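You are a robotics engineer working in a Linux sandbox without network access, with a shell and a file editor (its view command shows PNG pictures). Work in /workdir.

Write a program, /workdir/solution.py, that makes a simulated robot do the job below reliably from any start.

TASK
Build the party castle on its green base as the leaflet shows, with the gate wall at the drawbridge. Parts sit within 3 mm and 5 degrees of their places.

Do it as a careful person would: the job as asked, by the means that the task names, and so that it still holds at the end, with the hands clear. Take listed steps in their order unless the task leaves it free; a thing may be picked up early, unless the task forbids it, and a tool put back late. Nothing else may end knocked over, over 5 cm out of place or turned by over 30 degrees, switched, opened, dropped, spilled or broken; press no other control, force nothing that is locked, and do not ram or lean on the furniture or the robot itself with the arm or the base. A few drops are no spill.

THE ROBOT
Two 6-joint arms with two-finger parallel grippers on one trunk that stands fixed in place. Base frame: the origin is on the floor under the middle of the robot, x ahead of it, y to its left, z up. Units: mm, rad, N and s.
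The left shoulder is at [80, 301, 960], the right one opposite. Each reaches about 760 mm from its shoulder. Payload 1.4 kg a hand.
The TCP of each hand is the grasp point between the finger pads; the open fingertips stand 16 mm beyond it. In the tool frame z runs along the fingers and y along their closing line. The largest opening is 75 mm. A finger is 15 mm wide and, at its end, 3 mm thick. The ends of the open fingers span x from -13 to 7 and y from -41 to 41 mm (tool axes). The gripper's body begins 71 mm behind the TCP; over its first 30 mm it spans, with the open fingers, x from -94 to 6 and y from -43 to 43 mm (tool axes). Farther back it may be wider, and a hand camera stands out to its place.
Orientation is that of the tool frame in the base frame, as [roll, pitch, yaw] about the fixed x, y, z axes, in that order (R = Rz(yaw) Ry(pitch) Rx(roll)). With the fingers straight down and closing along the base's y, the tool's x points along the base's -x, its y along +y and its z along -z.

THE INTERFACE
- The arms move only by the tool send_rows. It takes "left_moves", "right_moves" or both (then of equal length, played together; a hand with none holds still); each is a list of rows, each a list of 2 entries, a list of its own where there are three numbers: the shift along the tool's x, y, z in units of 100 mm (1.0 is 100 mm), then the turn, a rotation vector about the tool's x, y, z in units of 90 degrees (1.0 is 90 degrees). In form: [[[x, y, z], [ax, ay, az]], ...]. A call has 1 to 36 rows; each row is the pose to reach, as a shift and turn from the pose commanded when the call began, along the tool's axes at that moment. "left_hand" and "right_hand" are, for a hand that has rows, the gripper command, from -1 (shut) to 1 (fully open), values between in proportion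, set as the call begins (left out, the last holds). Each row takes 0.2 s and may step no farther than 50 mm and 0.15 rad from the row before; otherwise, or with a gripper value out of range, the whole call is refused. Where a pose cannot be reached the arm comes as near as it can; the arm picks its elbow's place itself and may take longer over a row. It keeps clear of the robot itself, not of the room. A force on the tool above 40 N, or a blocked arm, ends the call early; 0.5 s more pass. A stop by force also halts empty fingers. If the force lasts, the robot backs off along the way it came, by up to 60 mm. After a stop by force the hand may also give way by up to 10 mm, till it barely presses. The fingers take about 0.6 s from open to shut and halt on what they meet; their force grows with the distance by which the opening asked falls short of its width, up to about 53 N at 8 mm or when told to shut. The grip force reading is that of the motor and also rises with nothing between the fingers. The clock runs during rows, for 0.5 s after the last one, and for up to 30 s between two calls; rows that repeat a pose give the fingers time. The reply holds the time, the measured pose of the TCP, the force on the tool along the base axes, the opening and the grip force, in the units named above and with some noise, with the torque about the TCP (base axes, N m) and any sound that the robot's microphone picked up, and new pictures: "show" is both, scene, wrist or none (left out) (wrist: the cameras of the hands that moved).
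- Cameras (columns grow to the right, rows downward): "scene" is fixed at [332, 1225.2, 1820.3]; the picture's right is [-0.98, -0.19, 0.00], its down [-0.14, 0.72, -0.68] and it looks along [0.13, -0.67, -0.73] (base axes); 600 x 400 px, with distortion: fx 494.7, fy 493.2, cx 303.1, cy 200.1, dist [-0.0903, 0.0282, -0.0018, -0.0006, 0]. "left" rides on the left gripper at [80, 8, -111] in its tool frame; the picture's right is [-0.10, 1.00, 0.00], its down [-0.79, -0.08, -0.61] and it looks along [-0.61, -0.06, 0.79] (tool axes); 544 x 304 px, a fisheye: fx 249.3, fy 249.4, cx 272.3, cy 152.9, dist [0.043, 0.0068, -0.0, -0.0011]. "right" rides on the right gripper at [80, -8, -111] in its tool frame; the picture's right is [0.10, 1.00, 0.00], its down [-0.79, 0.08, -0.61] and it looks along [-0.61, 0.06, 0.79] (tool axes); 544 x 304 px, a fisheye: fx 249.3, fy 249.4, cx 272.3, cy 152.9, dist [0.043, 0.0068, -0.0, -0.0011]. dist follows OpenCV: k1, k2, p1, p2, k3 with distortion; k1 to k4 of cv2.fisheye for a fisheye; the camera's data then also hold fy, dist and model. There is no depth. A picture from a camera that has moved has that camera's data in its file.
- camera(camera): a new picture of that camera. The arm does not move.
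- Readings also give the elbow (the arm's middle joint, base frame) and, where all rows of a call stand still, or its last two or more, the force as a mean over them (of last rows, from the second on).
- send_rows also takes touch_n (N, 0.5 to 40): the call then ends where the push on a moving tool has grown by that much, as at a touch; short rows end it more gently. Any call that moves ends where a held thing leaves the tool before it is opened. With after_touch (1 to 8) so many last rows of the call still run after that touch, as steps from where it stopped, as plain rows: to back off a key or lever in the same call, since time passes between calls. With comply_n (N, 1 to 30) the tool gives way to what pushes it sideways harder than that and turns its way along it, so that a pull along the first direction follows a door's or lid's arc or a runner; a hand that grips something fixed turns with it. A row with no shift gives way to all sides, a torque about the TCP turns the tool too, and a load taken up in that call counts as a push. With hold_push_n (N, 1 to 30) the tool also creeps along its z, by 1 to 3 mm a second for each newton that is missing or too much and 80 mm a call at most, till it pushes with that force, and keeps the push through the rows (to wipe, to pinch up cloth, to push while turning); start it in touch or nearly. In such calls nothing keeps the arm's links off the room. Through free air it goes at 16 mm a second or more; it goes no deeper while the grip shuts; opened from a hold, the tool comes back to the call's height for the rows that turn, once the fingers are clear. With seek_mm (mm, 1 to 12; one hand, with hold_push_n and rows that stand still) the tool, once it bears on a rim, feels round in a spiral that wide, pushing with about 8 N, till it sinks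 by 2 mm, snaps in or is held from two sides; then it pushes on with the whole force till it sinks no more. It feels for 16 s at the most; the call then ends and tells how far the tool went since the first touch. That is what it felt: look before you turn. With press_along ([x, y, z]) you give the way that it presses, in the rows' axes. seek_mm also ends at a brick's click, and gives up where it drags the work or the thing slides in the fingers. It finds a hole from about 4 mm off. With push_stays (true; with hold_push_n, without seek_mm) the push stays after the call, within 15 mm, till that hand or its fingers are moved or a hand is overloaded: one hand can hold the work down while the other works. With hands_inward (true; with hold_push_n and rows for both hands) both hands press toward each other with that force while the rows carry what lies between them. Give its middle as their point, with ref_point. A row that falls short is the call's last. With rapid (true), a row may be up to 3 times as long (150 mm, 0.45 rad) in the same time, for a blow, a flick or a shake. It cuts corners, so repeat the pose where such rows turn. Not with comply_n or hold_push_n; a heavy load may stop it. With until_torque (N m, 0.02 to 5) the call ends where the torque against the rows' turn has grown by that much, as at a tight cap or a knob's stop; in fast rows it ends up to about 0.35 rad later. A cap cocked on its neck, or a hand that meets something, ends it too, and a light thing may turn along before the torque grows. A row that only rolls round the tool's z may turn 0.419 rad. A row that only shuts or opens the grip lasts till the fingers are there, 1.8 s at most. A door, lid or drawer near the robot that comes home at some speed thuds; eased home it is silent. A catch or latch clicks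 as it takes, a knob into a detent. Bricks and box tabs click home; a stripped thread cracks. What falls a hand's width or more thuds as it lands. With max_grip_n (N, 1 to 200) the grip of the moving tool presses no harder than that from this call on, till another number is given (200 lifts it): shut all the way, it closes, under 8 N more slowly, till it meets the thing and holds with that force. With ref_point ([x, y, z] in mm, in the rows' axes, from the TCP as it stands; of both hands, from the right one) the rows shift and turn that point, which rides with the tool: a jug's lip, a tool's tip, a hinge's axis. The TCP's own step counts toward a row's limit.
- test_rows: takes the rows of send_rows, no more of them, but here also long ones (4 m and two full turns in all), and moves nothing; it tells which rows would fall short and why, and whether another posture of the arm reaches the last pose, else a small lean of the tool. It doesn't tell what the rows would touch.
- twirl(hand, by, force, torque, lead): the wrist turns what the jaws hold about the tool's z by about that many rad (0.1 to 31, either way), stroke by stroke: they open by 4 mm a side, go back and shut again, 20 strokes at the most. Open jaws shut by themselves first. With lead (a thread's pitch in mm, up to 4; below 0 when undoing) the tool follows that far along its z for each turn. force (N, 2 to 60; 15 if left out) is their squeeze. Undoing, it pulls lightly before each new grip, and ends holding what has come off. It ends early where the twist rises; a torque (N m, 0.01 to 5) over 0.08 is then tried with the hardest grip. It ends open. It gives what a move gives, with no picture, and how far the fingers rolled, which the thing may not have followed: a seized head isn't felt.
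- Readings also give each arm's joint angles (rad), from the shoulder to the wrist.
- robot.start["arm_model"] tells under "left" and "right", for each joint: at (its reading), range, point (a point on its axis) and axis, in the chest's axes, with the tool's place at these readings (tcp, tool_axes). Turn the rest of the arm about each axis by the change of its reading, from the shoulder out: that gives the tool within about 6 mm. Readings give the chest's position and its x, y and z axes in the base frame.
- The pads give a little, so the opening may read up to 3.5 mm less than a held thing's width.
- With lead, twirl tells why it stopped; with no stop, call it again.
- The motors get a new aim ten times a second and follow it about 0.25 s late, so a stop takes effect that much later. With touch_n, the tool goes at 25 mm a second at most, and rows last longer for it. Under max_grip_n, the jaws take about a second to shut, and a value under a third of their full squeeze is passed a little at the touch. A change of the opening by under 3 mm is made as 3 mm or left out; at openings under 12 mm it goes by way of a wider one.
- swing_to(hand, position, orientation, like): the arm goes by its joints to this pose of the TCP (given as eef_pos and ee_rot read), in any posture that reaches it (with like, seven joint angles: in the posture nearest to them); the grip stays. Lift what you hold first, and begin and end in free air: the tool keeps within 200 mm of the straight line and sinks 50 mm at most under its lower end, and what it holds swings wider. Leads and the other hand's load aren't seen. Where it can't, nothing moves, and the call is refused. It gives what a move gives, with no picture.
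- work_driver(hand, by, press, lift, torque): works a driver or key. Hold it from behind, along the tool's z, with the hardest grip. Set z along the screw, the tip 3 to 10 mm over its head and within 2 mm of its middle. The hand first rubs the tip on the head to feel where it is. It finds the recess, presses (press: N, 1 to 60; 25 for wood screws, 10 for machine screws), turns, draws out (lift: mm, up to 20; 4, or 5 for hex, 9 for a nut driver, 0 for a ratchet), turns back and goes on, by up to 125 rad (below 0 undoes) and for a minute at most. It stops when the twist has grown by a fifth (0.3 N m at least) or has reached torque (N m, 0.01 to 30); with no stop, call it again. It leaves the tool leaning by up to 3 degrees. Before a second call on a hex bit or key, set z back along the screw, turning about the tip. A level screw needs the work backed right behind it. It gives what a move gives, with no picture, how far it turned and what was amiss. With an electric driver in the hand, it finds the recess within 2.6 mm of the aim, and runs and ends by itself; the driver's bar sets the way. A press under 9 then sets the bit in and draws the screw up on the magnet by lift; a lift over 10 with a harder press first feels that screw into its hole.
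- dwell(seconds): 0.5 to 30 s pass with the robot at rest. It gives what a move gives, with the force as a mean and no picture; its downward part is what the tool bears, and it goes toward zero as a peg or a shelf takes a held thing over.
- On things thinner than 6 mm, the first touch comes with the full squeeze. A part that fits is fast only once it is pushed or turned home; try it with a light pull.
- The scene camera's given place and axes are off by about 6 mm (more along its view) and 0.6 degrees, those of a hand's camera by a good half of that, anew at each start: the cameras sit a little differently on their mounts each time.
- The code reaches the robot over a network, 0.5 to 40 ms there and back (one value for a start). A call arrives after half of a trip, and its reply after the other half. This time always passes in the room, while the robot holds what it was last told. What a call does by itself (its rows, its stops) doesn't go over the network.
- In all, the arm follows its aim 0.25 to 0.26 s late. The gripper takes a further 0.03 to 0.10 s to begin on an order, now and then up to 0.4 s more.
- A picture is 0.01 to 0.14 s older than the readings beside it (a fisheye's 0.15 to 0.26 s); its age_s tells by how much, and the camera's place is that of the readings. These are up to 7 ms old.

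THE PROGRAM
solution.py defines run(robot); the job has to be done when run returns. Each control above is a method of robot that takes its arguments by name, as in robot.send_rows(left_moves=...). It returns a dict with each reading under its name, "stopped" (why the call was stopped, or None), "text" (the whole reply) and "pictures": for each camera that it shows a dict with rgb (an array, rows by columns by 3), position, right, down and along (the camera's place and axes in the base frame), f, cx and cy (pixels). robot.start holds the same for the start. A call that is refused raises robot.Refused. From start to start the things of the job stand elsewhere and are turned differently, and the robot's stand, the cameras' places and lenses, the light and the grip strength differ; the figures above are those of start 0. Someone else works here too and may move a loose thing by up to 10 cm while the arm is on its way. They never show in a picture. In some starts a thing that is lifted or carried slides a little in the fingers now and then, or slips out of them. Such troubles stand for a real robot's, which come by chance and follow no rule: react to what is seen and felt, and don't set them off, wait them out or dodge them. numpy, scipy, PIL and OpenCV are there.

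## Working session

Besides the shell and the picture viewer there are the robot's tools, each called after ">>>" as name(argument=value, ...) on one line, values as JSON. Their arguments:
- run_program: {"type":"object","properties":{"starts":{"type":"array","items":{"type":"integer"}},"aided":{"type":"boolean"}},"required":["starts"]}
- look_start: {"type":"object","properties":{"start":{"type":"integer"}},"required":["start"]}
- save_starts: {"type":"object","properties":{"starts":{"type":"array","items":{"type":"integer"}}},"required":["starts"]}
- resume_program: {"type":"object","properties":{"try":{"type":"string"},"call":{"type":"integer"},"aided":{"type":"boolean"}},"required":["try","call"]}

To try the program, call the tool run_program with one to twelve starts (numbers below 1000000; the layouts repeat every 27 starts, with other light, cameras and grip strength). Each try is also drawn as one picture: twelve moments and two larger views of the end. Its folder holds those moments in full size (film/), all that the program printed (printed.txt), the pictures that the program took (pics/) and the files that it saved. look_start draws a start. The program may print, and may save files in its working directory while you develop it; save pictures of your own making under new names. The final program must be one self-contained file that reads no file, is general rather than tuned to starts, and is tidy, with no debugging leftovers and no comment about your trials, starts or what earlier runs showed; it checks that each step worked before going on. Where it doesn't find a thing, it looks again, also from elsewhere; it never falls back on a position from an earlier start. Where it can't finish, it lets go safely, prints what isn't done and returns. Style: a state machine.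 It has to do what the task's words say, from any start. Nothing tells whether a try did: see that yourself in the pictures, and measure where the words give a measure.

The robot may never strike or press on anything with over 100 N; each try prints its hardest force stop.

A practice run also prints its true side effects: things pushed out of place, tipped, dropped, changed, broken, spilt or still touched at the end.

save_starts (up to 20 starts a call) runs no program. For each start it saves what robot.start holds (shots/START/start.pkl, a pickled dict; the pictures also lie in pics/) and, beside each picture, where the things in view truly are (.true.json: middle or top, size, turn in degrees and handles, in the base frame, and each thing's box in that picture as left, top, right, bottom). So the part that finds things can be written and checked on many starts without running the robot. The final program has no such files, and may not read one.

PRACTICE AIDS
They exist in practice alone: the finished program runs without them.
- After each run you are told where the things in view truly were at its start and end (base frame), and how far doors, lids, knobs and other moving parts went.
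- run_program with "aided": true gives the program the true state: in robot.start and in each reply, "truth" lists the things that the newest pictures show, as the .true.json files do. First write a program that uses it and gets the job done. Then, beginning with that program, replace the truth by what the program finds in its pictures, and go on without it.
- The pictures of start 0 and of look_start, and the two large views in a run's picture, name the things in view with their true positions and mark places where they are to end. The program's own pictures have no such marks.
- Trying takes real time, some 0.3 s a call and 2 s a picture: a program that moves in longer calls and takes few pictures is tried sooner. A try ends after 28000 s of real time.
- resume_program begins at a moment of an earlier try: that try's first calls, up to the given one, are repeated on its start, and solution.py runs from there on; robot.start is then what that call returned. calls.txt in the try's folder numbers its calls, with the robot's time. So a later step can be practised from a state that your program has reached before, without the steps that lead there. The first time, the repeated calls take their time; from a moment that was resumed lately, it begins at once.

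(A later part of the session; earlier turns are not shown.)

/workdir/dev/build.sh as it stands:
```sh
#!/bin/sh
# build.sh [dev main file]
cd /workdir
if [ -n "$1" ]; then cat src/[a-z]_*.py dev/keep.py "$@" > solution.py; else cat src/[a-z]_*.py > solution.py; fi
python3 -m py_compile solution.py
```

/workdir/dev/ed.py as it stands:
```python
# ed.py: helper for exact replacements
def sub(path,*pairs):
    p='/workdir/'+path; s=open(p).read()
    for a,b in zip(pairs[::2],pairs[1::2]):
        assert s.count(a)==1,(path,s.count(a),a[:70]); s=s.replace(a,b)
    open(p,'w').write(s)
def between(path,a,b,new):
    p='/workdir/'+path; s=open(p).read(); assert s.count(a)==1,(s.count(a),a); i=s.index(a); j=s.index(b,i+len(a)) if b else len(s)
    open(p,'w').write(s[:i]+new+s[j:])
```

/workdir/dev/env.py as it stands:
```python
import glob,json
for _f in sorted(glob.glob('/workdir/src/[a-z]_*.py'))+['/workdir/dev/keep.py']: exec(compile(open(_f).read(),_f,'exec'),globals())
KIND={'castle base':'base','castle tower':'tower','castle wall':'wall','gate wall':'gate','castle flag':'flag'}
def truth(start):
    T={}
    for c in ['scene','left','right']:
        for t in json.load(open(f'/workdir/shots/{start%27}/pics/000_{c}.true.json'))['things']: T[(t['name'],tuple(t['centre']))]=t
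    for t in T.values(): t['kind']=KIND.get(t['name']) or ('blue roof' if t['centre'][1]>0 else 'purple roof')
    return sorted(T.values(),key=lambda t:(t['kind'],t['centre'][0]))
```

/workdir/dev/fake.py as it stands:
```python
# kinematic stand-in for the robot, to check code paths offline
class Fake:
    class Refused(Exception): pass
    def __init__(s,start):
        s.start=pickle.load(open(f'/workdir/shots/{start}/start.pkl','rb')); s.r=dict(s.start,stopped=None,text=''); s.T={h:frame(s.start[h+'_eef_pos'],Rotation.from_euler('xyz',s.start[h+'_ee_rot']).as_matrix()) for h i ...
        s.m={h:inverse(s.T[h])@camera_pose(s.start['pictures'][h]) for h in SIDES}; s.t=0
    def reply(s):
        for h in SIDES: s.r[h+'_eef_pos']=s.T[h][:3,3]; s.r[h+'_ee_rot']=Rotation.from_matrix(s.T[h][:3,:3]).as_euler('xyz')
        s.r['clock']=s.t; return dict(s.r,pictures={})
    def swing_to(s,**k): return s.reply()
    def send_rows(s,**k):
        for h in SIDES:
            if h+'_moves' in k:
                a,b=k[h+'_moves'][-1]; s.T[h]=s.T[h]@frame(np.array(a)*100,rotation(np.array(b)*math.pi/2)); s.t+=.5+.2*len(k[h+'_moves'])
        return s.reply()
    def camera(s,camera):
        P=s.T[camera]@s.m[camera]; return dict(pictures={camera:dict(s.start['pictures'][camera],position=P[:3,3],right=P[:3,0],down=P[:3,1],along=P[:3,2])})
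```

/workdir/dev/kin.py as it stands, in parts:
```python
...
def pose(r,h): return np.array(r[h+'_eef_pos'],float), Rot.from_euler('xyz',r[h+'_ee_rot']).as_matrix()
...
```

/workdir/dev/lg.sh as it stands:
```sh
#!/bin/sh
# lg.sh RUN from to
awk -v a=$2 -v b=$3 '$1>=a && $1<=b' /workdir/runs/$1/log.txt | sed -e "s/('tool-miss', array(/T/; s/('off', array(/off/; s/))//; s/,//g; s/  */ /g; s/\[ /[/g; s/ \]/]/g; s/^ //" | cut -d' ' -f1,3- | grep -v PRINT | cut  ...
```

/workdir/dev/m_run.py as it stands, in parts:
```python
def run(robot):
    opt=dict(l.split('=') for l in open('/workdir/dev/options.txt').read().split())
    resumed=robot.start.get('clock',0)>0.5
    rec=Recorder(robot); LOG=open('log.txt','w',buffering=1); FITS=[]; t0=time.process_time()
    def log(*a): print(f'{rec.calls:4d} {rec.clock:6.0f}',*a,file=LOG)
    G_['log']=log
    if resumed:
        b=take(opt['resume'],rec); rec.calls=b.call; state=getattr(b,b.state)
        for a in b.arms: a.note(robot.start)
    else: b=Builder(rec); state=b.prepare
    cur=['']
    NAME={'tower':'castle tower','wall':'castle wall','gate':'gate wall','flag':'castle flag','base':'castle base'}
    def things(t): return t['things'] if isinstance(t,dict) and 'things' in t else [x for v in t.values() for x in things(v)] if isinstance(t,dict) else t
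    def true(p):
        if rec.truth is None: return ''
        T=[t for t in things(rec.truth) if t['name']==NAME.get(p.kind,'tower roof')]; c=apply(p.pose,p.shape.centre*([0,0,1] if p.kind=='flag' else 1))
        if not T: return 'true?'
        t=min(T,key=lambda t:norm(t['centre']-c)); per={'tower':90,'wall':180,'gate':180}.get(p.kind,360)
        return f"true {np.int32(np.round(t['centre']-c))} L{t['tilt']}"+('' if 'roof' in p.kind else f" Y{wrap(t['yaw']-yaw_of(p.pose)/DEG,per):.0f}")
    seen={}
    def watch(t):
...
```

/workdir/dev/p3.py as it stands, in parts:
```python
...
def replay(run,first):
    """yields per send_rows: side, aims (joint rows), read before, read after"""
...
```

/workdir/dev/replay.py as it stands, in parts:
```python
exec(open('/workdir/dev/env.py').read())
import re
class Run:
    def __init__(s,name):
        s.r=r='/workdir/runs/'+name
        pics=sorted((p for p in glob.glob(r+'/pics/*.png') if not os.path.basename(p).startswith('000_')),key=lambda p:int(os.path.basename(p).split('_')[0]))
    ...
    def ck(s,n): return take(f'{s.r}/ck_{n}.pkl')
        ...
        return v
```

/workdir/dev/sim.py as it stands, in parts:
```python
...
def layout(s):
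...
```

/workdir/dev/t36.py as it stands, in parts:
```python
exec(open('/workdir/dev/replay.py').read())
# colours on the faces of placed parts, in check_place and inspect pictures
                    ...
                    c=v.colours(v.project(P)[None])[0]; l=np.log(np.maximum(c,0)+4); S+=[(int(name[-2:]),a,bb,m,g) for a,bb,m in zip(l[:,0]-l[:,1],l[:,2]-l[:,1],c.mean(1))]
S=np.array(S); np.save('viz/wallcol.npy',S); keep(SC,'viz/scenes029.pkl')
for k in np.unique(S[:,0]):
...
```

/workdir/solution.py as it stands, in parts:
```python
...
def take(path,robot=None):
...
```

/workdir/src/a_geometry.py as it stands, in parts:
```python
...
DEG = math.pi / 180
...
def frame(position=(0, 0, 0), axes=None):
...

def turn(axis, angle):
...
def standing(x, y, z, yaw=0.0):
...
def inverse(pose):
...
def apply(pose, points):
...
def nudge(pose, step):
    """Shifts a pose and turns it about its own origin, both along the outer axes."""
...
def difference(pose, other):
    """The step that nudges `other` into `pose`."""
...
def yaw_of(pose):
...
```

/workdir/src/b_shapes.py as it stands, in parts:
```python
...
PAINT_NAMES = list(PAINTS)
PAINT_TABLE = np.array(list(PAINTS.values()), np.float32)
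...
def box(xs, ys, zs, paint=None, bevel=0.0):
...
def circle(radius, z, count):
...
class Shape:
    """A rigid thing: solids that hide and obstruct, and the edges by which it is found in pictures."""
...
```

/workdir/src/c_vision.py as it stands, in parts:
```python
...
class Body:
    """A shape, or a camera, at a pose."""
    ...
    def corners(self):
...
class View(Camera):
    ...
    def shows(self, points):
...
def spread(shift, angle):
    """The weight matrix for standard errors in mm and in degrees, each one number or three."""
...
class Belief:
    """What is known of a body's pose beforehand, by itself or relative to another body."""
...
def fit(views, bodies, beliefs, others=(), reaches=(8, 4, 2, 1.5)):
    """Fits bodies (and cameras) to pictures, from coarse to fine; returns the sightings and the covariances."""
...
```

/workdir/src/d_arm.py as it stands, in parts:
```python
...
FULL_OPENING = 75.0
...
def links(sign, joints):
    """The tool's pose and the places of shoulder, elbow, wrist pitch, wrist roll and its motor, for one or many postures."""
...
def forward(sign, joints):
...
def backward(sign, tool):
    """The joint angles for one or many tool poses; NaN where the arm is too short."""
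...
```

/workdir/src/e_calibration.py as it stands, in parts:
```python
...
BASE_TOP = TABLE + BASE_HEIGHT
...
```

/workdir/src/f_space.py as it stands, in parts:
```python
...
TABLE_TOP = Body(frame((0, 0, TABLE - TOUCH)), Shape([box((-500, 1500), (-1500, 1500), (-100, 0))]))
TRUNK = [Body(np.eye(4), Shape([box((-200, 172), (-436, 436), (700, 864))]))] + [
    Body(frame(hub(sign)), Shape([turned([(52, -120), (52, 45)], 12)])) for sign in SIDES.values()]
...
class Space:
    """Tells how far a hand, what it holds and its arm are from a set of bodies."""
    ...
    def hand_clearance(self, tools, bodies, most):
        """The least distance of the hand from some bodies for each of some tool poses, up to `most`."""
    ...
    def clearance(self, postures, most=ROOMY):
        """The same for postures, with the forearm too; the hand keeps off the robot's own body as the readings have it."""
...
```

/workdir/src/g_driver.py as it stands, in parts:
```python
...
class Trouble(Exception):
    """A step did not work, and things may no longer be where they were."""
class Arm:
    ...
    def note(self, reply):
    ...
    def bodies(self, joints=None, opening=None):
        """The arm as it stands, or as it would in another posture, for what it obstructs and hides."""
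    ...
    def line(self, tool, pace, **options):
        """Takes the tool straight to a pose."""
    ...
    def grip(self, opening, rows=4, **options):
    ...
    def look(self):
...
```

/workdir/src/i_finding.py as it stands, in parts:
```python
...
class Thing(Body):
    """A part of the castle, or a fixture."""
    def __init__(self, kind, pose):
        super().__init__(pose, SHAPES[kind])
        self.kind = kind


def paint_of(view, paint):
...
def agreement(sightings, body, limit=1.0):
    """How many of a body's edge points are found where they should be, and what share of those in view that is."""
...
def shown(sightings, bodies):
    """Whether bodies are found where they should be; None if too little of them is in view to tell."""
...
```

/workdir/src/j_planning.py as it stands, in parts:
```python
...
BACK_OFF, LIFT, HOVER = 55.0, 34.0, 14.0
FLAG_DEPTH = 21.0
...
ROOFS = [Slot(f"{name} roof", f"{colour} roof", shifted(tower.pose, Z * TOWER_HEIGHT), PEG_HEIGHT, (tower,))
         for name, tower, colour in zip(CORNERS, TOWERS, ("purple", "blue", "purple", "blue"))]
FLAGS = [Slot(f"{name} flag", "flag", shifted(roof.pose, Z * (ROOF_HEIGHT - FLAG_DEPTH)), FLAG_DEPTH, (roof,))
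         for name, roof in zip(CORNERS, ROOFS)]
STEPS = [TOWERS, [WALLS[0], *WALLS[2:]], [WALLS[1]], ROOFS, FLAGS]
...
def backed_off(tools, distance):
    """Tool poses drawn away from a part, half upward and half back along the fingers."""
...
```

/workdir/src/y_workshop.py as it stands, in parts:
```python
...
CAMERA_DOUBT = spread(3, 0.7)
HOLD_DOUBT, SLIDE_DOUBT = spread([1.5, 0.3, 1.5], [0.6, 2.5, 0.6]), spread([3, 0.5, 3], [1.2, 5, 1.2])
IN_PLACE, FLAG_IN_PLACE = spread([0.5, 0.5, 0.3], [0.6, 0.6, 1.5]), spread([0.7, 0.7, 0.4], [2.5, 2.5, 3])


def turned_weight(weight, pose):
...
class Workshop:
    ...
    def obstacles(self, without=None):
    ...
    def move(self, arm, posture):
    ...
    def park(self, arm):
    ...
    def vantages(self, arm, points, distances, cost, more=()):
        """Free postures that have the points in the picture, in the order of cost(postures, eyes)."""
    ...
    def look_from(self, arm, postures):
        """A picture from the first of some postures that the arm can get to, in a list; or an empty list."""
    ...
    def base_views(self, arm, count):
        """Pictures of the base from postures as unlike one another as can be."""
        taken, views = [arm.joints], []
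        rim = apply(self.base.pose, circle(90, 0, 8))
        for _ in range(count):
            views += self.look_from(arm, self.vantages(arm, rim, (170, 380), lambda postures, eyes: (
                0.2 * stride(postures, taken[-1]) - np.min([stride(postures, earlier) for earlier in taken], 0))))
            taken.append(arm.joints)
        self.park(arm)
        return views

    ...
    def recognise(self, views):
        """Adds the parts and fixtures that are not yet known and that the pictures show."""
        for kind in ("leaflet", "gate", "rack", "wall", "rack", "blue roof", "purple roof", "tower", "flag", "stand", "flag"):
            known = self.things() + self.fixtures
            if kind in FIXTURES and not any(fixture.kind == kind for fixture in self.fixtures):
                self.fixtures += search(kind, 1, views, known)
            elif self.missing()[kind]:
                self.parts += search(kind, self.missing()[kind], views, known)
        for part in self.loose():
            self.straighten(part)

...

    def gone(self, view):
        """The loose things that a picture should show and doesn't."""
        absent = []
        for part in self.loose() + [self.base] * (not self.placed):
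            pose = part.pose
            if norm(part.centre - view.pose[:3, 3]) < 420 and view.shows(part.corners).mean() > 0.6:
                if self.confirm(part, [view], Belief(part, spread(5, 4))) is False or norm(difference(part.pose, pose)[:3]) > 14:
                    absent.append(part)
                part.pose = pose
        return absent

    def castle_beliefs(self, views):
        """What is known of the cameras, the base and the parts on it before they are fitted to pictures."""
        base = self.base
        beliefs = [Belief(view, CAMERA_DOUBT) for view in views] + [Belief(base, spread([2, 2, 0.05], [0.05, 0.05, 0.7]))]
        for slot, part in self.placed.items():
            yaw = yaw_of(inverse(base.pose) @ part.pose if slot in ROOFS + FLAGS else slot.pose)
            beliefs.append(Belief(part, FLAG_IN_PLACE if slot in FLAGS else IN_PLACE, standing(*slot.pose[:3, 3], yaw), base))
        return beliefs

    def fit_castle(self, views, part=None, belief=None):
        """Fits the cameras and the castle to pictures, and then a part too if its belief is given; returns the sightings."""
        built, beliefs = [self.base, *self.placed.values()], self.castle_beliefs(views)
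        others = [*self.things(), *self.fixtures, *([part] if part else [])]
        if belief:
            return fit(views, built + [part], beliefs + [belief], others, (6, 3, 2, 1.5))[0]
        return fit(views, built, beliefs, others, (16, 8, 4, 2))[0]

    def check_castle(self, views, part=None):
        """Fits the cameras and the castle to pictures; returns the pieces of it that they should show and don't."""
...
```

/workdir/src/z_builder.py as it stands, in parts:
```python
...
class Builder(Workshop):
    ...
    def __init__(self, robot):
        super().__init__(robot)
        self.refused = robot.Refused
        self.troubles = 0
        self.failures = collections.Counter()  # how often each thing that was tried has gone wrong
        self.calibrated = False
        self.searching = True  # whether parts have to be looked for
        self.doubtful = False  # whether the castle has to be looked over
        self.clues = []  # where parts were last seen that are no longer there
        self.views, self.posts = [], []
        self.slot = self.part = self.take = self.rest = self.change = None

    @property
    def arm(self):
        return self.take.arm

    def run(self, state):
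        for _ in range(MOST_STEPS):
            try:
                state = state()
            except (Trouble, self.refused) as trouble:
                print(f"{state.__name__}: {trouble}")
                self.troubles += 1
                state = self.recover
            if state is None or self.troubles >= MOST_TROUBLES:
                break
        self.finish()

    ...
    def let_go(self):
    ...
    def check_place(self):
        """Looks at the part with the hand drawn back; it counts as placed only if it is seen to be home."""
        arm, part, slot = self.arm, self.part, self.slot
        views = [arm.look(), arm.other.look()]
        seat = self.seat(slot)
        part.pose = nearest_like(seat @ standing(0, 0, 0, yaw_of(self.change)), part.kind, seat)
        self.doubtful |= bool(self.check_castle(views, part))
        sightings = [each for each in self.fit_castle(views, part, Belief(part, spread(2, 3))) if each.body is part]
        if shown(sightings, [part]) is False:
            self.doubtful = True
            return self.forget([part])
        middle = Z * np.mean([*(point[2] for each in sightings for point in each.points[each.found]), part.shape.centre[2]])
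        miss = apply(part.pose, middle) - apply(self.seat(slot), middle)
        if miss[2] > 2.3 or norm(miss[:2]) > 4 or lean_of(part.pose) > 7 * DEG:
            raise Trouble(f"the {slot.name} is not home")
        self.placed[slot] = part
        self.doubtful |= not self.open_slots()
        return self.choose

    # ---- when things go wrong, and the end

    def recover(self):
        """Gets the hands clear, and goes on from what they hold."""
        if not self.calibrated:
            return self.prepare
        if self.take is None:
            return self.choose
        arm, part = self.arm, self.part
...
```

```bash
cd /workdir; cat > dev/t37.py <<'EOF'
exec(open('/workdir/dev/replay.py').read())
SC=take('viz/scenes029.pkl')
def test(kinds,label,off=None):
    out={}
    for name,n,V,base,placed,oth in SC:
        for s,p in placed:
            if p.kind in kinds:
                q=Thing(p.kind,p.pose if off is None else p.pose@off); o=[x for x in oth if x is not p]
                S=fit(V,[q],[Belief(q,IN_PLACE)],o,(4,2))[0]; t=sum(len(x.points) for x in S)
                if t>45: out.setdefault(p.kind,[]).append((agreement(S,q)[1],shown(S,[q]) is False,shown(S,[q]) is True))
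    for k,v in out.items(): v=np.array(v); print(label,k,len(v),np.percentile(v[:,0],[0,2,10,50,90,98]).round(2),'absent',int(v[:,1].sum()),'shown',int(v[:,2].sum()))
test(['tower','gate','blue roof','purple roof','flag'],'now')
i=PAINT_NAMES.index('grey')
for row in [PAINT_TABLE[i].copy(),(-0.1,0,-0.7,2.2,0.15,45,300),(-0.1,0,-0.7,2.2,0.17,35,300),(-0.1,0,-0.5,2.2,0.14,35,300),(-0.1,-0.02,-0.7,2.4,0.17,28,300)]:
    PAINT_TABLE[i]=row; print(np.round(row,2)); test(['wall'],' right'); test(['wall'],' wrong',frame((0,9,14)))
EOF
python3 dev/t37.py
```

```text
now tower 214 [0.36 0.46 0.56 0.78 0.93 0.97] absent 0 shown 211
now gate 34 [0.47 0.57 0.69 0.81 0.93 0.96] absent 0 shown 34
now purple roof 53 [0.73 0.73 0.77 0.86 0.96 0.99] absent 0 shown 53
now blue roof 53 [0.56 0.65 0.77 0.85 0.92 0.99] absent 0 shown 53
now flag 47 [0.57 0.64 0.7  0.84 0.96 0.99] absent 0 shown 47
[ -0.03   0.07  -0.4    3.5    0.1   48.   300.  ]
 right wall 119 [0.04 0.09 0.35 0.68 0.93 0.98] absent 4 shown 102
 wrong wall 121 [0.   0.   0.01 0.1  0.31 0.45] absent 74 shown 4
[ -0.1    0.    -0.7    2.2    0.15  45.   300.  ]
 right wall 118 [0.48 0.49 0.57 0.89 0.97 0.99] absent 0 shown 118
 wrong wall 121 [0.   0.   0.05 0.19 0.41 0.57] absent 44 shown 11
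[ -0.1    0.    -0.7    2.2    0.17  35.   300.  ]
 right wall 118 [0.51 0.56 0.65 0.91 0.97 0.99] absent 0 shown 118
 wrong wall 120 [0.   0.   0.03 0.21 0.41 0.57] absent 42 shown 12
[ -0.1    0.    -0.5    2.2    0.14  35.   300.  ]
 right wall 118 [0.45 0.5  0.61 0.89 0.97 0.99] absent 0 shown 118
 wrong wall 120 [0.   0.   0.02 0.17 0.38 0.57] absent 51 shown 11
[ -0.1   -0.02  -0.7    2.4    0.17  28.   300.  ]
 right wall 118 [0.61 0.64 0.73 0.92 0.98 0.99] absent 0 shown 118
 wrong wall 120 [0.   0.   0.04 0.21 0.42 0.58] absent 43 shown 12
```

```bash
cd /workdir; cat > dev/t38.py <<'EOF'
exec(open('/workdir/dev/sim.py').read())
for s in range(27):
    w=layout(s); t=time.time(); out=[]
    w.placed={sl:Thing(sl.kind,w.base.pose@sl.pose) for st in STEPS for sl in st}; w.parts=list(w.placed.values())
    for sl in FLAGS:
        f=w.placed[sl]; P=f.pose; o=''
        for a in (-40,-5,5,40):
            f.pose=P@turn(Z,a*DEG); k=way_to_turn(w.arms,w.obstacles(f),f,a*DEG)
            if k is None: o+='-- '
            else:
                T=k.pose@k.tool; o+=k.arm.side[0]+'%d/%d '%(touching(T,P,a),touching(T,f.pose,a)) if s<2 else k.arm.side[0]
        f.pose=P; out.append(o)
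    print(s,' | '.join(out),'%.1f'%((time.time()-t)/16))
EOF
python3 dev/t38.py 2>&1 | tail -30
```

```text
0 l25/57 l25/31 r25/31 l27/56  | l25/57 l25/31 r25/32 r25/61  | r28/54 l33/38 r25/31 r25/60  | r29/54 l28/33 r25/31 r31/60  0.1
1 l28/54 l31/37 r25/31 l29/53  | l25/57 l25/31 r25/32 r25/61  | r28/54 r22/27 r25/31 r25/60  | r25/59 l41/46 r25/31 r31/60  0.1
2 llll | llll | rrll | rrll 0.1
3 llll | llll | llll | llll 0.1
4 llrl | llrr | rlrr | rlrr 0.1
5 llrl | llrr | rlrr | rlrr 0.1
6 llll | lrll | rrll | rrlr 0.1
7 lrll | rrrr | rrrr | rrrr 0.1
8 llll | rlrl | rlrr | llrl 0.1
9 lrrl | llrl | llrl | rrrr 0.1
10 rrrr | lrll | lrll | lrll 0.1
11 rlrr | llrl | llrl | rrrr 0.1
12 rrrr | llrl | llrr | rrrr 0.1
13 rrll | lrll | rrrr | rrll 0.1
14 lrll | rrll | rrrr | rrrr 0.1
15 llll | rlrl | rlrr | llrr 0.1
16 rrrr | llrr | llrr | rrrr 0.1
17 llrl | llrr | rlrr | llrr 0.1
18 llll | rrll | llll | llll 0.1
19 rlrr | llrl | llrr | rrrr 0.1
20 llll | rlrl | rlrr | llrl 0.1
21 llrl | llll | rlrr | llrl 0.1
22 llrl | llrr | rlrr | rlrr 0.1
23 llll | lllr | rllr | llll 0.1
24 llll | llll | llll | llll 0.1
25 llrl | llrr | rrrr | rlrr 0.1
26 llrl | llrl | llrr | llrl 0.1
```

```bash
cd /workdir; grep -n "CHOOSE\|INSPECT" runs/029_start31/log.txt | tail -4; ls runs/029_start31/ck_8*; echo "parts=99 troubles=6 views=1 resume=/workdir/runs/029_start31/ck_823.pkl" > dev/options.txt
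```

```text
544: 801   1234 CHOOSE
562: 823   1263 CHOOSE
563: 823   1263 INSPECT
581: 839   1309 CHOOSE
runs/029_start31/ck_801.pkl
runs/029_start31/ck_823.pkl
runs/029_start31/ck_839.pkl
```

>>> resume_program(try="029_start31", call=823, aided=true)

```text
start 31: the program ran to its end; ended at 1508 s after 121 calls; force stops 0; side effects: none; picture: runs/030_start31/film.png
truly, at the start (base frame, mm): castle base middle [500.0, 50.0, 739.0], turned -90.0 degrees; castle tower middle [575.0, 619.0, 785.0], turned -45.0 degrees; castle wall middle [503.0, -216.0, 770.0], turned -93.0 degrees; tower roof middle [406.0, 455.0, 766.0], turned 14.0 degrees; castle flag middle [387.0, 263.0, 769.0], turned -90.0 degrees; castle tower middle [485.0, 365.0, 794.0], turned -94.0 degrees; castle wall middle [379.0, -208.0, 770.0], turned -93.0 degrees; tower roof middle [371.0, -309.0, 766.0], turned -118.0 degrees; castle flag middle [449.0, 263.0, 769.0], turned -90.0 degrees; castle tower middle [547.0, 536.0, 785.0], turned 173.0 degrees; castle wall middle [565.0, -219.0, 770.0], turned -93.0 degrees; tower roof middle [667.0, -401.0, 757.0], turned 125.0 degrees; castle flag middle [511.0, 263.0, 769.0], turned -90.0 degrees; castle tower middle [584.0, 356.0, 794.0], turned 78.0 degrees; gate wall middle [441.0, -212.0, 778.0], turned -93.0 degrees; tower roof middle [329.0, 357.0, 764.0], turned 171.0 degrees
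truly, at the end (base frame, mm): castle base middle [500.0, 50.0, 739.0], turned -90.0 degrees; castle tower middle [575.0, -20.0, 795.0], turned -90.0 degrees; castle wall middle [575.0, 51.0, 779.0], turned -89.0 degrees; tower roof middle [575.0, 120.0, 867.0], turned 29.0 degrees; castle flag middle [574.0, -37.0, 904.0], turned -89.0 degrees; castle tower middle [435.0, 120.0, 795.0], turned -180.0 degrees; castle wall middle [504.0, 120.0, 779.0], turned 0.0 degrees; tower roof middle [434.0, 120.0, 867.0], turned -15.0 degrees; castle flag middle [435.0, 103.0, 904.0], turned -89.0 degrees; castle tower middle [575.0, 120.0, 795.0], turned 180.0 degrees; castle wall middle [504.0, -20.0, 779.0], turned -180.0 degrees; tower roof middle [575.0, -20.0, 867.0], turned -166.0 degrees; castle flag middle [435.0, -37.0, 904.0], turned -89.0 degrees; castle tower middle [435.0, -20.0, 795.0], turned 0.0 degrees; gate wall middle [435.0, 51.0, 787.0], turned -90.0 degrees; tower roof middle [434.0, -19.0, 867.0], turned -143.0 degrees
16 placed
```

```bash
cd /workdir; dev/lg.sh 030_start31 800 2000 170 | grep -v "seen [fbN].* \(tower\|roof\|wall\)\|seen [lrg]" | head -90
```

```text
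823 CHOOSE
823 INSPECT
839 seen None 138:142/106:148/149:209/80:104 true [6 -7 0] L0 Y-0
839 seen front right flag 4:6/0:0/0:0/0:0 [0.1 -0.1 -0. 0.8 0.6 1.6] true [4 -7 0] L4 Y-1
839 seen front left flag 43:82/0:0/0:0/0:0 [-0.3 -0.2 0.3 2.3 -1. 0.5] true [7 -6 0] L3 Y2
839 seen back right flag 0:0/0:0/0:0/15:24 [-0.1 -0.2 0.1 1.8 -1.3 6.] true [5 -7 1] L4 Y-0
839 seen back left flag 0:0/4:24/56:65/0:0 [0.1 0.4 0.2 2.2 -0.4 3.3] true [-135 -7 0] L3 Y-1
839 seen None 138:142/106:147/152:209/80:104 true [6 -7 0] L0 Y-0
839 seen front right flag 4:6/0:0/0:0/0:0 [0.1 -0.1 -0. 0.9 0.7 1.6] true [4 -7 0] L4 Y-1
839 seen front left flag 54:84/0:0/0:0/0:0 [-0.3 0.1 0. 3.4 -0.9 -10.5] true [10 -6 1] L3 Y13
839 seen back right flag 0:0/0:0/0:0/15:24 [-0.1 -0.2 0.1 1.7 -1.1 5.6] true [5 -7 1] L4 Y0
839 seen back left flag 0:0/5:24/76:87/0:0 [0. 0.3 0.4 2. -0.3 4.9] true [-135 -7 0] L3 Y-2
839 CHOOSE
839 REACH_FLAG
842 flag twist 1.6 lean 2.1 78:93 tool-miss [-4.3 10.9 54.1 0. -0.1 -0.3] touch nan true [5 -6 0] L3 Y1
843 TURN_FLAG
844 flag twist 3.7 lean 0.9 59:71 tool-miss [-0.4 0.5 -0.8 -0.1 -0.1 0.1] touch -1.6 true [6 -8 0] L3 Y-1
845 grip 75.0 -> 74.4 F [0.6 0.7 0.6]
846 CHOOSE
846 REACH_FLAG
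851 flag twist 2.9 lean 1.4 80:83 tool-miss [-7.9 -9.7 60.4 0.7 -0.7 0.9] touch nan true [5 -8 0] L3 Y-0
852 TURN_FLAG
853 flag twist 2.6 lean 1.6 80:84 tool-miss [-0. -1.1 2.9 0.1 -0.1 -0.3] touch 29.2 true [6 -8 0] L3 Y0
854 grip 26.94311500478402 -> 25.9 F [-1.7 -2.5 1.4]
855 grip 75.0 -> 75.0 F [-2.3 -2.3 0.5]
856 flag twist -6.1 lean 2.3 73:79 tool-miss [-0.2 -0.8 2.5 0.1 0.1 -0.4] touch -4.9 true [5 -8 0] L4 Y0
857 grip 75.0 -> 75.0 F [-1.5 -1.7 0.]
858 CHOOSE
858 REACH_FLAG
863 flag twist -7.1 lean 1.7 79:92 tool-miss [-5.3 13.8 54.1 0.1 0. -0.3] touch nan true [6 -7 0] L4 Y1
864 TURN_FLAG
865 flag twist -5.9 lean 2.8 69:88 tool-miss [-0.1 0.9 0.4 0.2 -0. 0.5] touch 34.0 true [6 -7 1] L4 Y-0
866 grip 30.188430646545275 -> 29.2 F [-0.3 0.6 1.5]
867 grip 75.0 -> 75.0 F [0.7 -0.9 2.5]
868 flag twist -3.2 lean 2.2 67:84 tool-miss [-0.4 0.7 -0.1 0.2 0.1 0.4] touch 28.2 true [5 -7 1] L4 Y-1
869 grip 27.010749300920867 -> 27.0 F [-1.2 -0.7 1.]
870 grip 75.0 -> 74.7 F [0.4 0.6 1.5]
871 flag twist -2.1 lean 0.8 61:82 tool-miss [-0.7 0.5 -0.7 0.2 0.1 0.4] touch 25.9 true [6 -8 0] L4 Y-1
872 grip 24.658392130263998 -> 25.5 F [-0.7 -0.2 0.5]
873 grip 75.0 -> 74.7 F [-1.4 1.1 1.7]
874 flag twist -1.5 lean 1.0 61:79 tool-miss [-0.9 0.5 -1.1 0.2 0.2 0.4] touch 24.8 true [6 -7 0] L4 Y-1
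875 grip 22.9568344443595 -> 22.9 F [-2.3 2. 0.2]
876 grip 75.0 -> 74.7 F [-1.3 1.2 1.]
877 flag twist 1.3 lean 0.7 57:71 tool-miss [-0.8 0.3 -1.3 0.3 0.2 0.4] touch -1.3 true [6 -7 0] L4 Y-1
878 grip 75.0 -> 74.7 F [-1.6 1.4 0.]
879 CHOOSE
879 REACH_FLAG
884 flag twist 4.4 lean 1.9 74:84 tool-miss [-6.4 -18. 55.2 -0.1 -1.2 0.3] touch nan true [5 -8 0] L4 Y1
885 TURN_FLAG
886 flag twist 2.4 lean 0.9 57:65 tool-miss [-0.1 -0.6 4.6 0.3 -0.5 0.1] touch 28.2 true [5 -9 0] L4 Y3
887 grip 26.768575787832127 -> 27.4 F [-2.8 -1.4 0.7]
888 grip 75.0 -> 74.7 F [-2.2 -1.9 -0.1]
889 flag twist 0.7 lean 0.5 59:69 tool-miss [0.3 0.3 4.4 0.3 -0.6 0.1] touch 24.8 true [5 -10 0] L4 Y3
890 grip 75.0 -> 74.7 F [-3.2 -1.5 0.7]
891 CHOOSE
891 REACH_FLAG
894 flag twist 0.9 lean 2.6 76:82 tool-miss [-8.2 -10.5 51.4 0.3 0.3 1.] touch nan true [6 -8 0] L4 Y-0
895 TURN_FLAG
896 flag twist 0.5 lean 2.6 74:83 tool-miss [0.8 -1.4 1.2 -0.1 0.1 -0.2] touch 26.3 true [6 -8 0] L4 Y0
897 grip 75.0 -> 74.7 F [0.2 0.2 1.5]
898 CHOOSE
898 REACH_FLAG
901 flag twist 0.5 lean 1.8 78:81 tool-miss [-3.9 -15.3 53.5 -0.3 0.1 -0.3] touch nan true [5 -8 0] L4 Y0
902 TURN_FLAG
903 flag twist 0.2 lean 2.2 80:84 tool-miss [-0.1 -1.2 -0.5 -0.2 0.2 -0.4] touch 28.1 true [5 -7 0] L4 Y0
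904 grip 75.0 -> 74.7 F [-1.1 0.2 1.5]
905 CHOOSE
905 REACH_FLAG
910 flag twist 2.8 lean 2.7 79:90 tool-miss [-14.3 21.2 48.8 -0.3 0.1 -0.6] touch nan true [5 -8 1] L4 Y1
911 TURN_FLAG
912 flag twist 5.0 lean 2.9 65:87 tool-miss [-1.1 0.4 2.6 0. 0.2 -0.1] touch 0.5 true [5 -9 0] L4 Y-2
913 grip 75.0 -> 74.7 F [-3.4 1.2 -0.3]
914 CHOOSE
914 REACH_FLAG
919 flag twist 3.4 lean 1.5 71:85 tool-miss [-10. -17.5 52.6 -0.4 -0.6 0.3] touch nan true [5 -9 0] L4 Y0
920 TURN_FLAG
921 flag twist 2.7 lean 2.4 71:86 tool-miss [-1.3 0.2 1.1 0.1 0.2 0.1] touch 32.9 true [5 -8 0] L4 Y1
922 grip 31.07782694245064 -> 29.6 F [3.3 0.2 1.4]
923 grip 75.0 -> 75.0 F [1.8 1.1 3.1]
924 flag twist -0.7 lean 1.4 72:80 tool-miss [-1. 0.4 0.4 0.1 0.3 -0.] touch -10.5 true [5 -9 0] L4 Y1
925 grip 75.0 -> 75.0 F [2.7 0.6 2.6]
926 CHOOSE
926 REACH_FLAG
929 flag twist 0.9 lean 2.1 76:80 tool-miss [-6.8 -6.6 52.4 -0.4 0.7 0.5] touch nan true [5 -7 1] L4 Y-0
930 TURN_FLAG
931 flag twist 0.7 lean 1.8 77:82 tool-miss [0.5 -0.1 0.8 -0. 0.1 -0.1] touch 28.2 true [5 -7 0] L4 Y-0
932 grip 75.0 -> 75.0 F [-1.7 -0.9 0.3]
933 CHOOSE
933 REACH_FLAG
938 flag twist -0.5 lean 2.5 82:89 tool-miss [-14.6 22. 49.1 -0.3 -0.2 -0.3] touch nan true [5 -8 1] L4 Y1
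```

```bash
cd /workdir; python3 - <<'EOF'
exec(open('dev/ed.py').read())
sub('src/i_finding.py','''        self.kind = kind
''','''        self.kind = kind
        self.stance = None  # its pose in the base's frame, once it is in its place
''')
f='src/y_workshop.py'
sub(f,'''IN_PLACE, FLAG_IN_PLACE = spread([0.5, 0.5, 0.3], [0.6, 0.6, 1.5]), spread([0.7, 0.7, 0.4], [2.5, 2.5, 3])
''','''IN_PLACE = spread([0.5, 0.5, 0.3], [0.6, 0.6, 1.5])
FLAG_LEAN = frame(Z * FLAG_DEPTH / 2) @ turn(Y, 3.4 * DEG) @ frame(-Z * FLAG_DEPTH / 2)  # its pennant tips it in its hole
''')
between(f,'    def find_twist(','    def gone(','''    def find_twist(self, slot, flag, views):
        """Looks for a flag in its roof whichever way its pennant may point, and notes how it stands."""
        seat = self.seat(slot)
        flag.pose, *starts = (standing(*seat[:3, 3], yaw_of(flag.pose) + angle * DEG) @ FLAG_LEAN
                              for angle in sorted(range(-180, 180, 12), key=abs))
        self.best_fit(flag, starts, views, spread([0.7, 0.7, 0.7], [1.3, 1.3, 6]))
        flag.stance = inverse(self.base.pose) @ flag.pose

''')
between(f,'''        beliefs = [Belief(view, CAMERA_DOUBT)''','    def fit_castle','''        return ([Belief(view, CAMERA_DOUBT) for view in views] + [Belief(base, spread([2, 2, 0.05], [0.05, 0.05, 0.7]))]
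                + [Belief(part, IN_PLACE, part.stance, base) for part in self.placed.values()])

''')
between(f,'''        unsure = [flag''','''        if unsure''','''        unsure = [(slot, flag) for slot, flag in self.placed.items() if slot in FLAGS and shown(sightings, [flag]) is False]
        for slot, flag in unsure:
            self.find_twist(slot, flag, views)
''')
sub(f,'''        """Pictures of the base from postures as unlike one another as can be."""
        taken, views = [arm.joints], []
        rim = apply(self.base.pose, circle(90, 0, 8))
        for _ in range(count):
            views += self.look_from(arm, self.vantages(arm, rim, (170, 380), lambda postures, eyes: (''',
'''        """Pictures of the base and what stands on it, from postures as unlike one another as can be."""
        taken, views = [arm.joints], []
        top = max(thing.corners[:, 2].max() for thing in [self.base, *self.placed.values()]) - BASE_TOP
        rim = apply(self.base.pose, circle(90, 0.3 * top, 8) + circle(90, top, 8))
        for _ in range(count):
            views += self.look_from(arm, self.vantages(arm, rim, (170, 380), lambda postures, eyes: (''')
f='src/z_builder.py'
sub(f,'MOST_TWIST, MOST_TURNS = 2.5 * DEG, 4','MOST_TWIST, MOST_TURNS = 2.4 * DEG, 5')
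sub(f,'''            if self.slot in self.placed and abs(self.twist(self.slot)) > MOST_TWIST and self.failures[self.slot] < MOST_TURNS:''',
'''            self.part = self.placed.get(self.slot)
            if self.part and abs(self.twist) > MOST_TWIST and self.failures[self.slot] < MOST_TURNS:''')
sub(f,'''    def run(self, state):''','''    @property
    def twist(self):
        """How far the flag in hand points off the way that the leaflet shows."""
        return yaw_of(self.part.stance)

    def run(self, state):''')
between(f,'''        self.doubtful |= bool(self.check_castle(views, part))
        if slot in FLAGS''','''        if shown(sightings, [part]) is False''','''        part.stance = slot.pose
        self.doubtful |= bool(self.check_castle(views, part))
        if slot in FLAGS:
            self.find_twist(slot, part, views)
        sightings = [each for each in self.fit_castle(views, part, Belief(part, spread(2, 3))) if each.body is part]
''')
between(f,'    def reach_flag(','    # ---- when things go wrong','''    def reach_flag(self):
        """Brings the open fingers round the pennant of a flag that points the wrong way."""
        self.failures[self.slot] += 1
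        flag, twist = self.part, self.twist
        take = way_to_turn(self.arms, self.obstacles(flag), flag, twist)
        if take is None:
            raise Trouble(f"the {self.slot.name} is out of reach")
        self.take, arm, tool = take, take.arm, take.pose @ take.tool
        self.park(arm.other)
        arm.release = FULL_OPENING
        arm.grip(FULL_OPENING, 3)
        self.move(arm, arm.calibration.backward(backed_off(tool, BACK_OFF)))
        seen = self.watch_flag()
        if self.twist * twist < 0 or abs(self.twist - twist) > 10 * DEG:
            return self.choose
        arm.line(nudge(tool, difference(arm.tool, seen)), 10)
        return functools.partial(self.turn_flag, np.sign(twist))

    def watch_flag(self):
        """Finds how the flag stands; returns the tool's pose as the castle shows it."""
        views = [self.arm.look()]
        self.doubtful |= bool(self.check_castle(views, self.part))
        self.find_twist(self.slot, self.part, views)
        if self.doubtful:
            raise Trouble("the castle is not as it was")
        return views[0].pose @ inverse(self.arm.calibration.mount)

    def turn_flag(self, side):
        """Closes one finger against the pennant, a little farther each time, till that points the right way."""
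        arm, flag, tool, lag = self.arm, self.part, self.watch_flag(), -2.0
        for share in (0.6, 0.8, 0.9, 1, 1, 1, 1):
            goal = flag.pose @ turn(Z, -share * self.twist)
            width = touching(tool, goal, side) - lag
            if side * self.twist < MOST_TWIST / 2 or not width > 12:
                break
            for opening in (width + 5, width, FULL_OPENING):
                arm.grip(opening, 4, max_grip_n=3)
            flag.pose, flag.stance = goal, inverse(self.base.pose) @ goal
            tool = self.watch_flag()
            lag = touching(tool, flag.pose, side) - width
        self.let_go()
        return self.choose

''')
sub(f,"return functools.partial(self.turn_flag, np.sign(twist))","self.side = np.sign(twist)\n        return self.turn_flag")
sub(f,"    def turn_flag(self, side):","    def turn_flag(self):")
sub(f,"arm, flag, tool, lag = self.arm, self.part, self.watch_flag(), -2.0","arm, flag, side, lag = self.arm, self.part, self.side, -2.0\n        tool = self.watch_flag()")
sub(f,"self.slot = self.part = self.take = self.rest = self.change = None","self.slot = self.part = self.take = self.rest = self.change = self.side = None")
sub('dev/m_run.py',"w.twist(w.slot)/DEG","w.twist/DEG","touching(r,w.part.pose,w.twist(w.slot))","touching(r,w.part.pose,w.side or 1)")
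sub('dev/m_run.py',"        for a in b.arms: a.note(robot.start)\n","""        for a in b.arms: a.note(robot.start)
        b.__dict__.setdefault('side',None)
        for s,p in b.placed.items():
            if getattr(p,'stance',None) is None: p.stance=inverse(b.base.pose)@p.pose if s in FLAGS+ROOFS else s.pose
""")
EOF
sed -n '/def castle_beliefs/,$p' src/y_workshop.py; dev/build.sh dev/m_run.py;  echo "parts=99 troubles=6 views=1" > dev/options.txt
```

```text
    def castle_beliefs(self, views):
        """What is known of the cameras, the base and the parts on it before they are fitted to pictures."""
        base = self.base
        return ([Belief(view, CAMERA_DOUBT) for view in views] + [Belief(base, spread([2, 2, 0.05], [0.05, 0.05, 0.7]))]
                + [Belief(part, IN_PLACE, part.stance, base) for part in self.placed.values()])

    def fit_castle(self, views, part=None, belief=None):
        """Fits the cameras and the castle to pictures, and then a part too if its belief is given; returns the sightings."""
        built, beliefs = [self.base, *self.placed.values()], self.castle_beliefs(views)
        others = [*self.things(), *self.fixtures, *([part] if part else [])]
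        if belief:
            return fit(views, built + [part], beliefs + [belief], others, (6, 3, 2, 1.5))[0]
        return fit(views, built, beliefs, others, (16, 8, 4, 2))[0]

    def check_castle(self, views, part=None):
        """Fits the cameras and the castle to pictures; returns the pieces of it that they should show and don't."""
        sightings = self.fit_castle(views, part)
        unsure = [(slot, flag) for slot, flag in self.placed.items() if slot in FLAGS and shown(sightings, [flag]) is False]
        for slot, flag in unsure:
            self.find_twist(slot, flag, views)
        if unsure:
            sightings = self.fit_castle(views, part)
        return [body for body in [self.base, *self.placed.values()] if shown(sightings, [body]) is False]
```

```bash
cd /workdir; python3 - <<'EOF'
exec(open('dev/ed.py').read())
sub('src/y_workshop.py','''            views += self.look_from(arm, self.vantages(arm, rim, (170, 380), lambda postures, eyes: (''','''            views += self.look_from(arm, self.vantages(arm, rim, np.add((170, 380), top / 2), lambda postures, eyes: (''')
EOF
dev/build.sh dev/m_run.py; ls runs/029_start39/reach*; cat > dev/t39.py <<'EOF'
exec(open('/workdir/dev/replay.py').read())
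R=Run(sys.argv[1])
for p in sorted(glob.glob(R.r+'/reach_*.pkl')):
    sign,a0,aims,oread,msg=take(p); n=int(re.findall(r'reach_(\d+)',p)[0]); b=R.ck([c for c in R.cks if c>=n][0]); a=b.arms[sign<0]
    print(msg[-120:]); print('other',oread.round(2),forward(-sign,oread)[:3,3].round())
    sp=Space(a,[],0); ob=a.other.bodies(oread+a.other.calibration.offsets)
    for k,q in enumerate(aims):
        if k%3==0 or k>len(aims)-6:
            T,pl=links(sign,q); qq=q+a.calibration.offsets
            print(k,q.round(2),T[:3,3].round(),'trunk %.0f'%sp.hand_clearance(T[None],TRUNK,99)[0],'self %.0f'%sp.clearance([qq],99)[0],'other %.0f'%Space(a,ob,0).clearance([qq],99)[0],'roll',pl[3].round())
EOF
python3 dev/t39.py 029_start39
```

```text
runs/029_start39/reach_696.pkl
, approached as far as the arm can: row 30 (row 30: the arm would meet the robot's body; short by 43.0 mm and 0.087 rad)
other [ 1.01  0.37  1.32  1.22  1.39 -0.84] [269. -31. 991.]
0 [-0.51 -0.22  1.77  1.32  1.54 -0.05] [ 261. -408. 1040.] trunk 99 self 56 other 56 roll [ 258. -410. 1212.]
3 [-0.91 -0.32  1.75  1.33  1.52 -0.09] [ 198. -471. 1065.] trunk 99 self 58 other 58 roll [ 181. -456. 1235.]
6 [-1.3  -0.43  1.74  1.33  1.51 -0.13] [ 120. -499. 1090.] trunk 99 self 61 other 59 roll [ 104. -460. 1257.]
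9 [-0.64 -0.53  1.7   1.35  1.69  0.14] [ 207. -426. 1120.] trunk 99 self 62 other 62 roll [ 165. -378. 1280.]
12 [-0.01 -0.63  1.66  1.36  1.85  0.37] [ 236. -331. 1150.] trunk 99 self 76 other 76 roll [ 153. -301. 1298.]
15 [ 0.59 -0.73  1.62  1.37  1.99  0.6 ] [ 215. -252. 1178.] trunk 99 self 94 other 57 roll [ 106. -269. 1310.]
18 [ 1.14 -0.81  1.58  1.39  2.13  0.8 ] [ 171. -205. 1205.] trunk 99 self 99 other 53 roll [  67. -284. 1318.]
21 [ 1.67 -0.89  1.55  1.4   2.26  1.  ] [ 127. -188. 1229.] trunk 99 self 99 other 75 roll [  62. -318. 1321.]
24 [ 1.75 -0.56  1.6   1.3   2.35  1.18] [ 109.  -80. 1192.] trunk 99 self 99 other 65 roll [  39. -187. 1307.]
27 [ 1.7  -0.14  1.64  1.21  2.43  1.34] [ 117.   15. 1100.] trunk 99 self 99 other 57 roll [  27.  -48. 1232.]
30 [1.66 0.24 1.67 1.12 2.5  1.5 ] [136.  61. 982.] trunk 97 self 97 other 53 roll [  30.   41. 1116.]
31 [1.65 0.3  1.68 1.11 2.51 1.52] [140.  64. 961.] trunk 76 self 76 other 49 roll [  32.   50. 1095.]
32 [1.65 0.3  1.68 1.11 2.51 1.52] [140.  64. 961.] trunk 76 self 76 other 49 roll [  32.   50. 1095.]
33 [1.65 0.3  1.68 1.11 2.51 1.52] [140.  64. 961.] trunk 76 self 76 other 49 roll [  32.   50. 1095.]
34 [1.65 0.3  1.67 1.11 2.51 1.52] [138.  64. 965.] trunk 80 self 80 other 49 roll [  31.   49. 1099.]
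```

```bash
cd /workdir; python3 - <<'EOF'
exec(open('dev/ed.py').read())
sub('src/f_space.py','''TRUNK = [Body(np.eye(4), Shape([box((-200, 172), (-436, 436), (700, 864))]))] + [''','''TRUNK = [Body(np.eye(4), Shape([box((-200, 172), (-436, 436), (700, 864)), box((-200, 40), (-170, 170), (700, 1250))]))] + [''')
EOF
dev/build.sh dev/m_run.py
```

```text
(no output)
```

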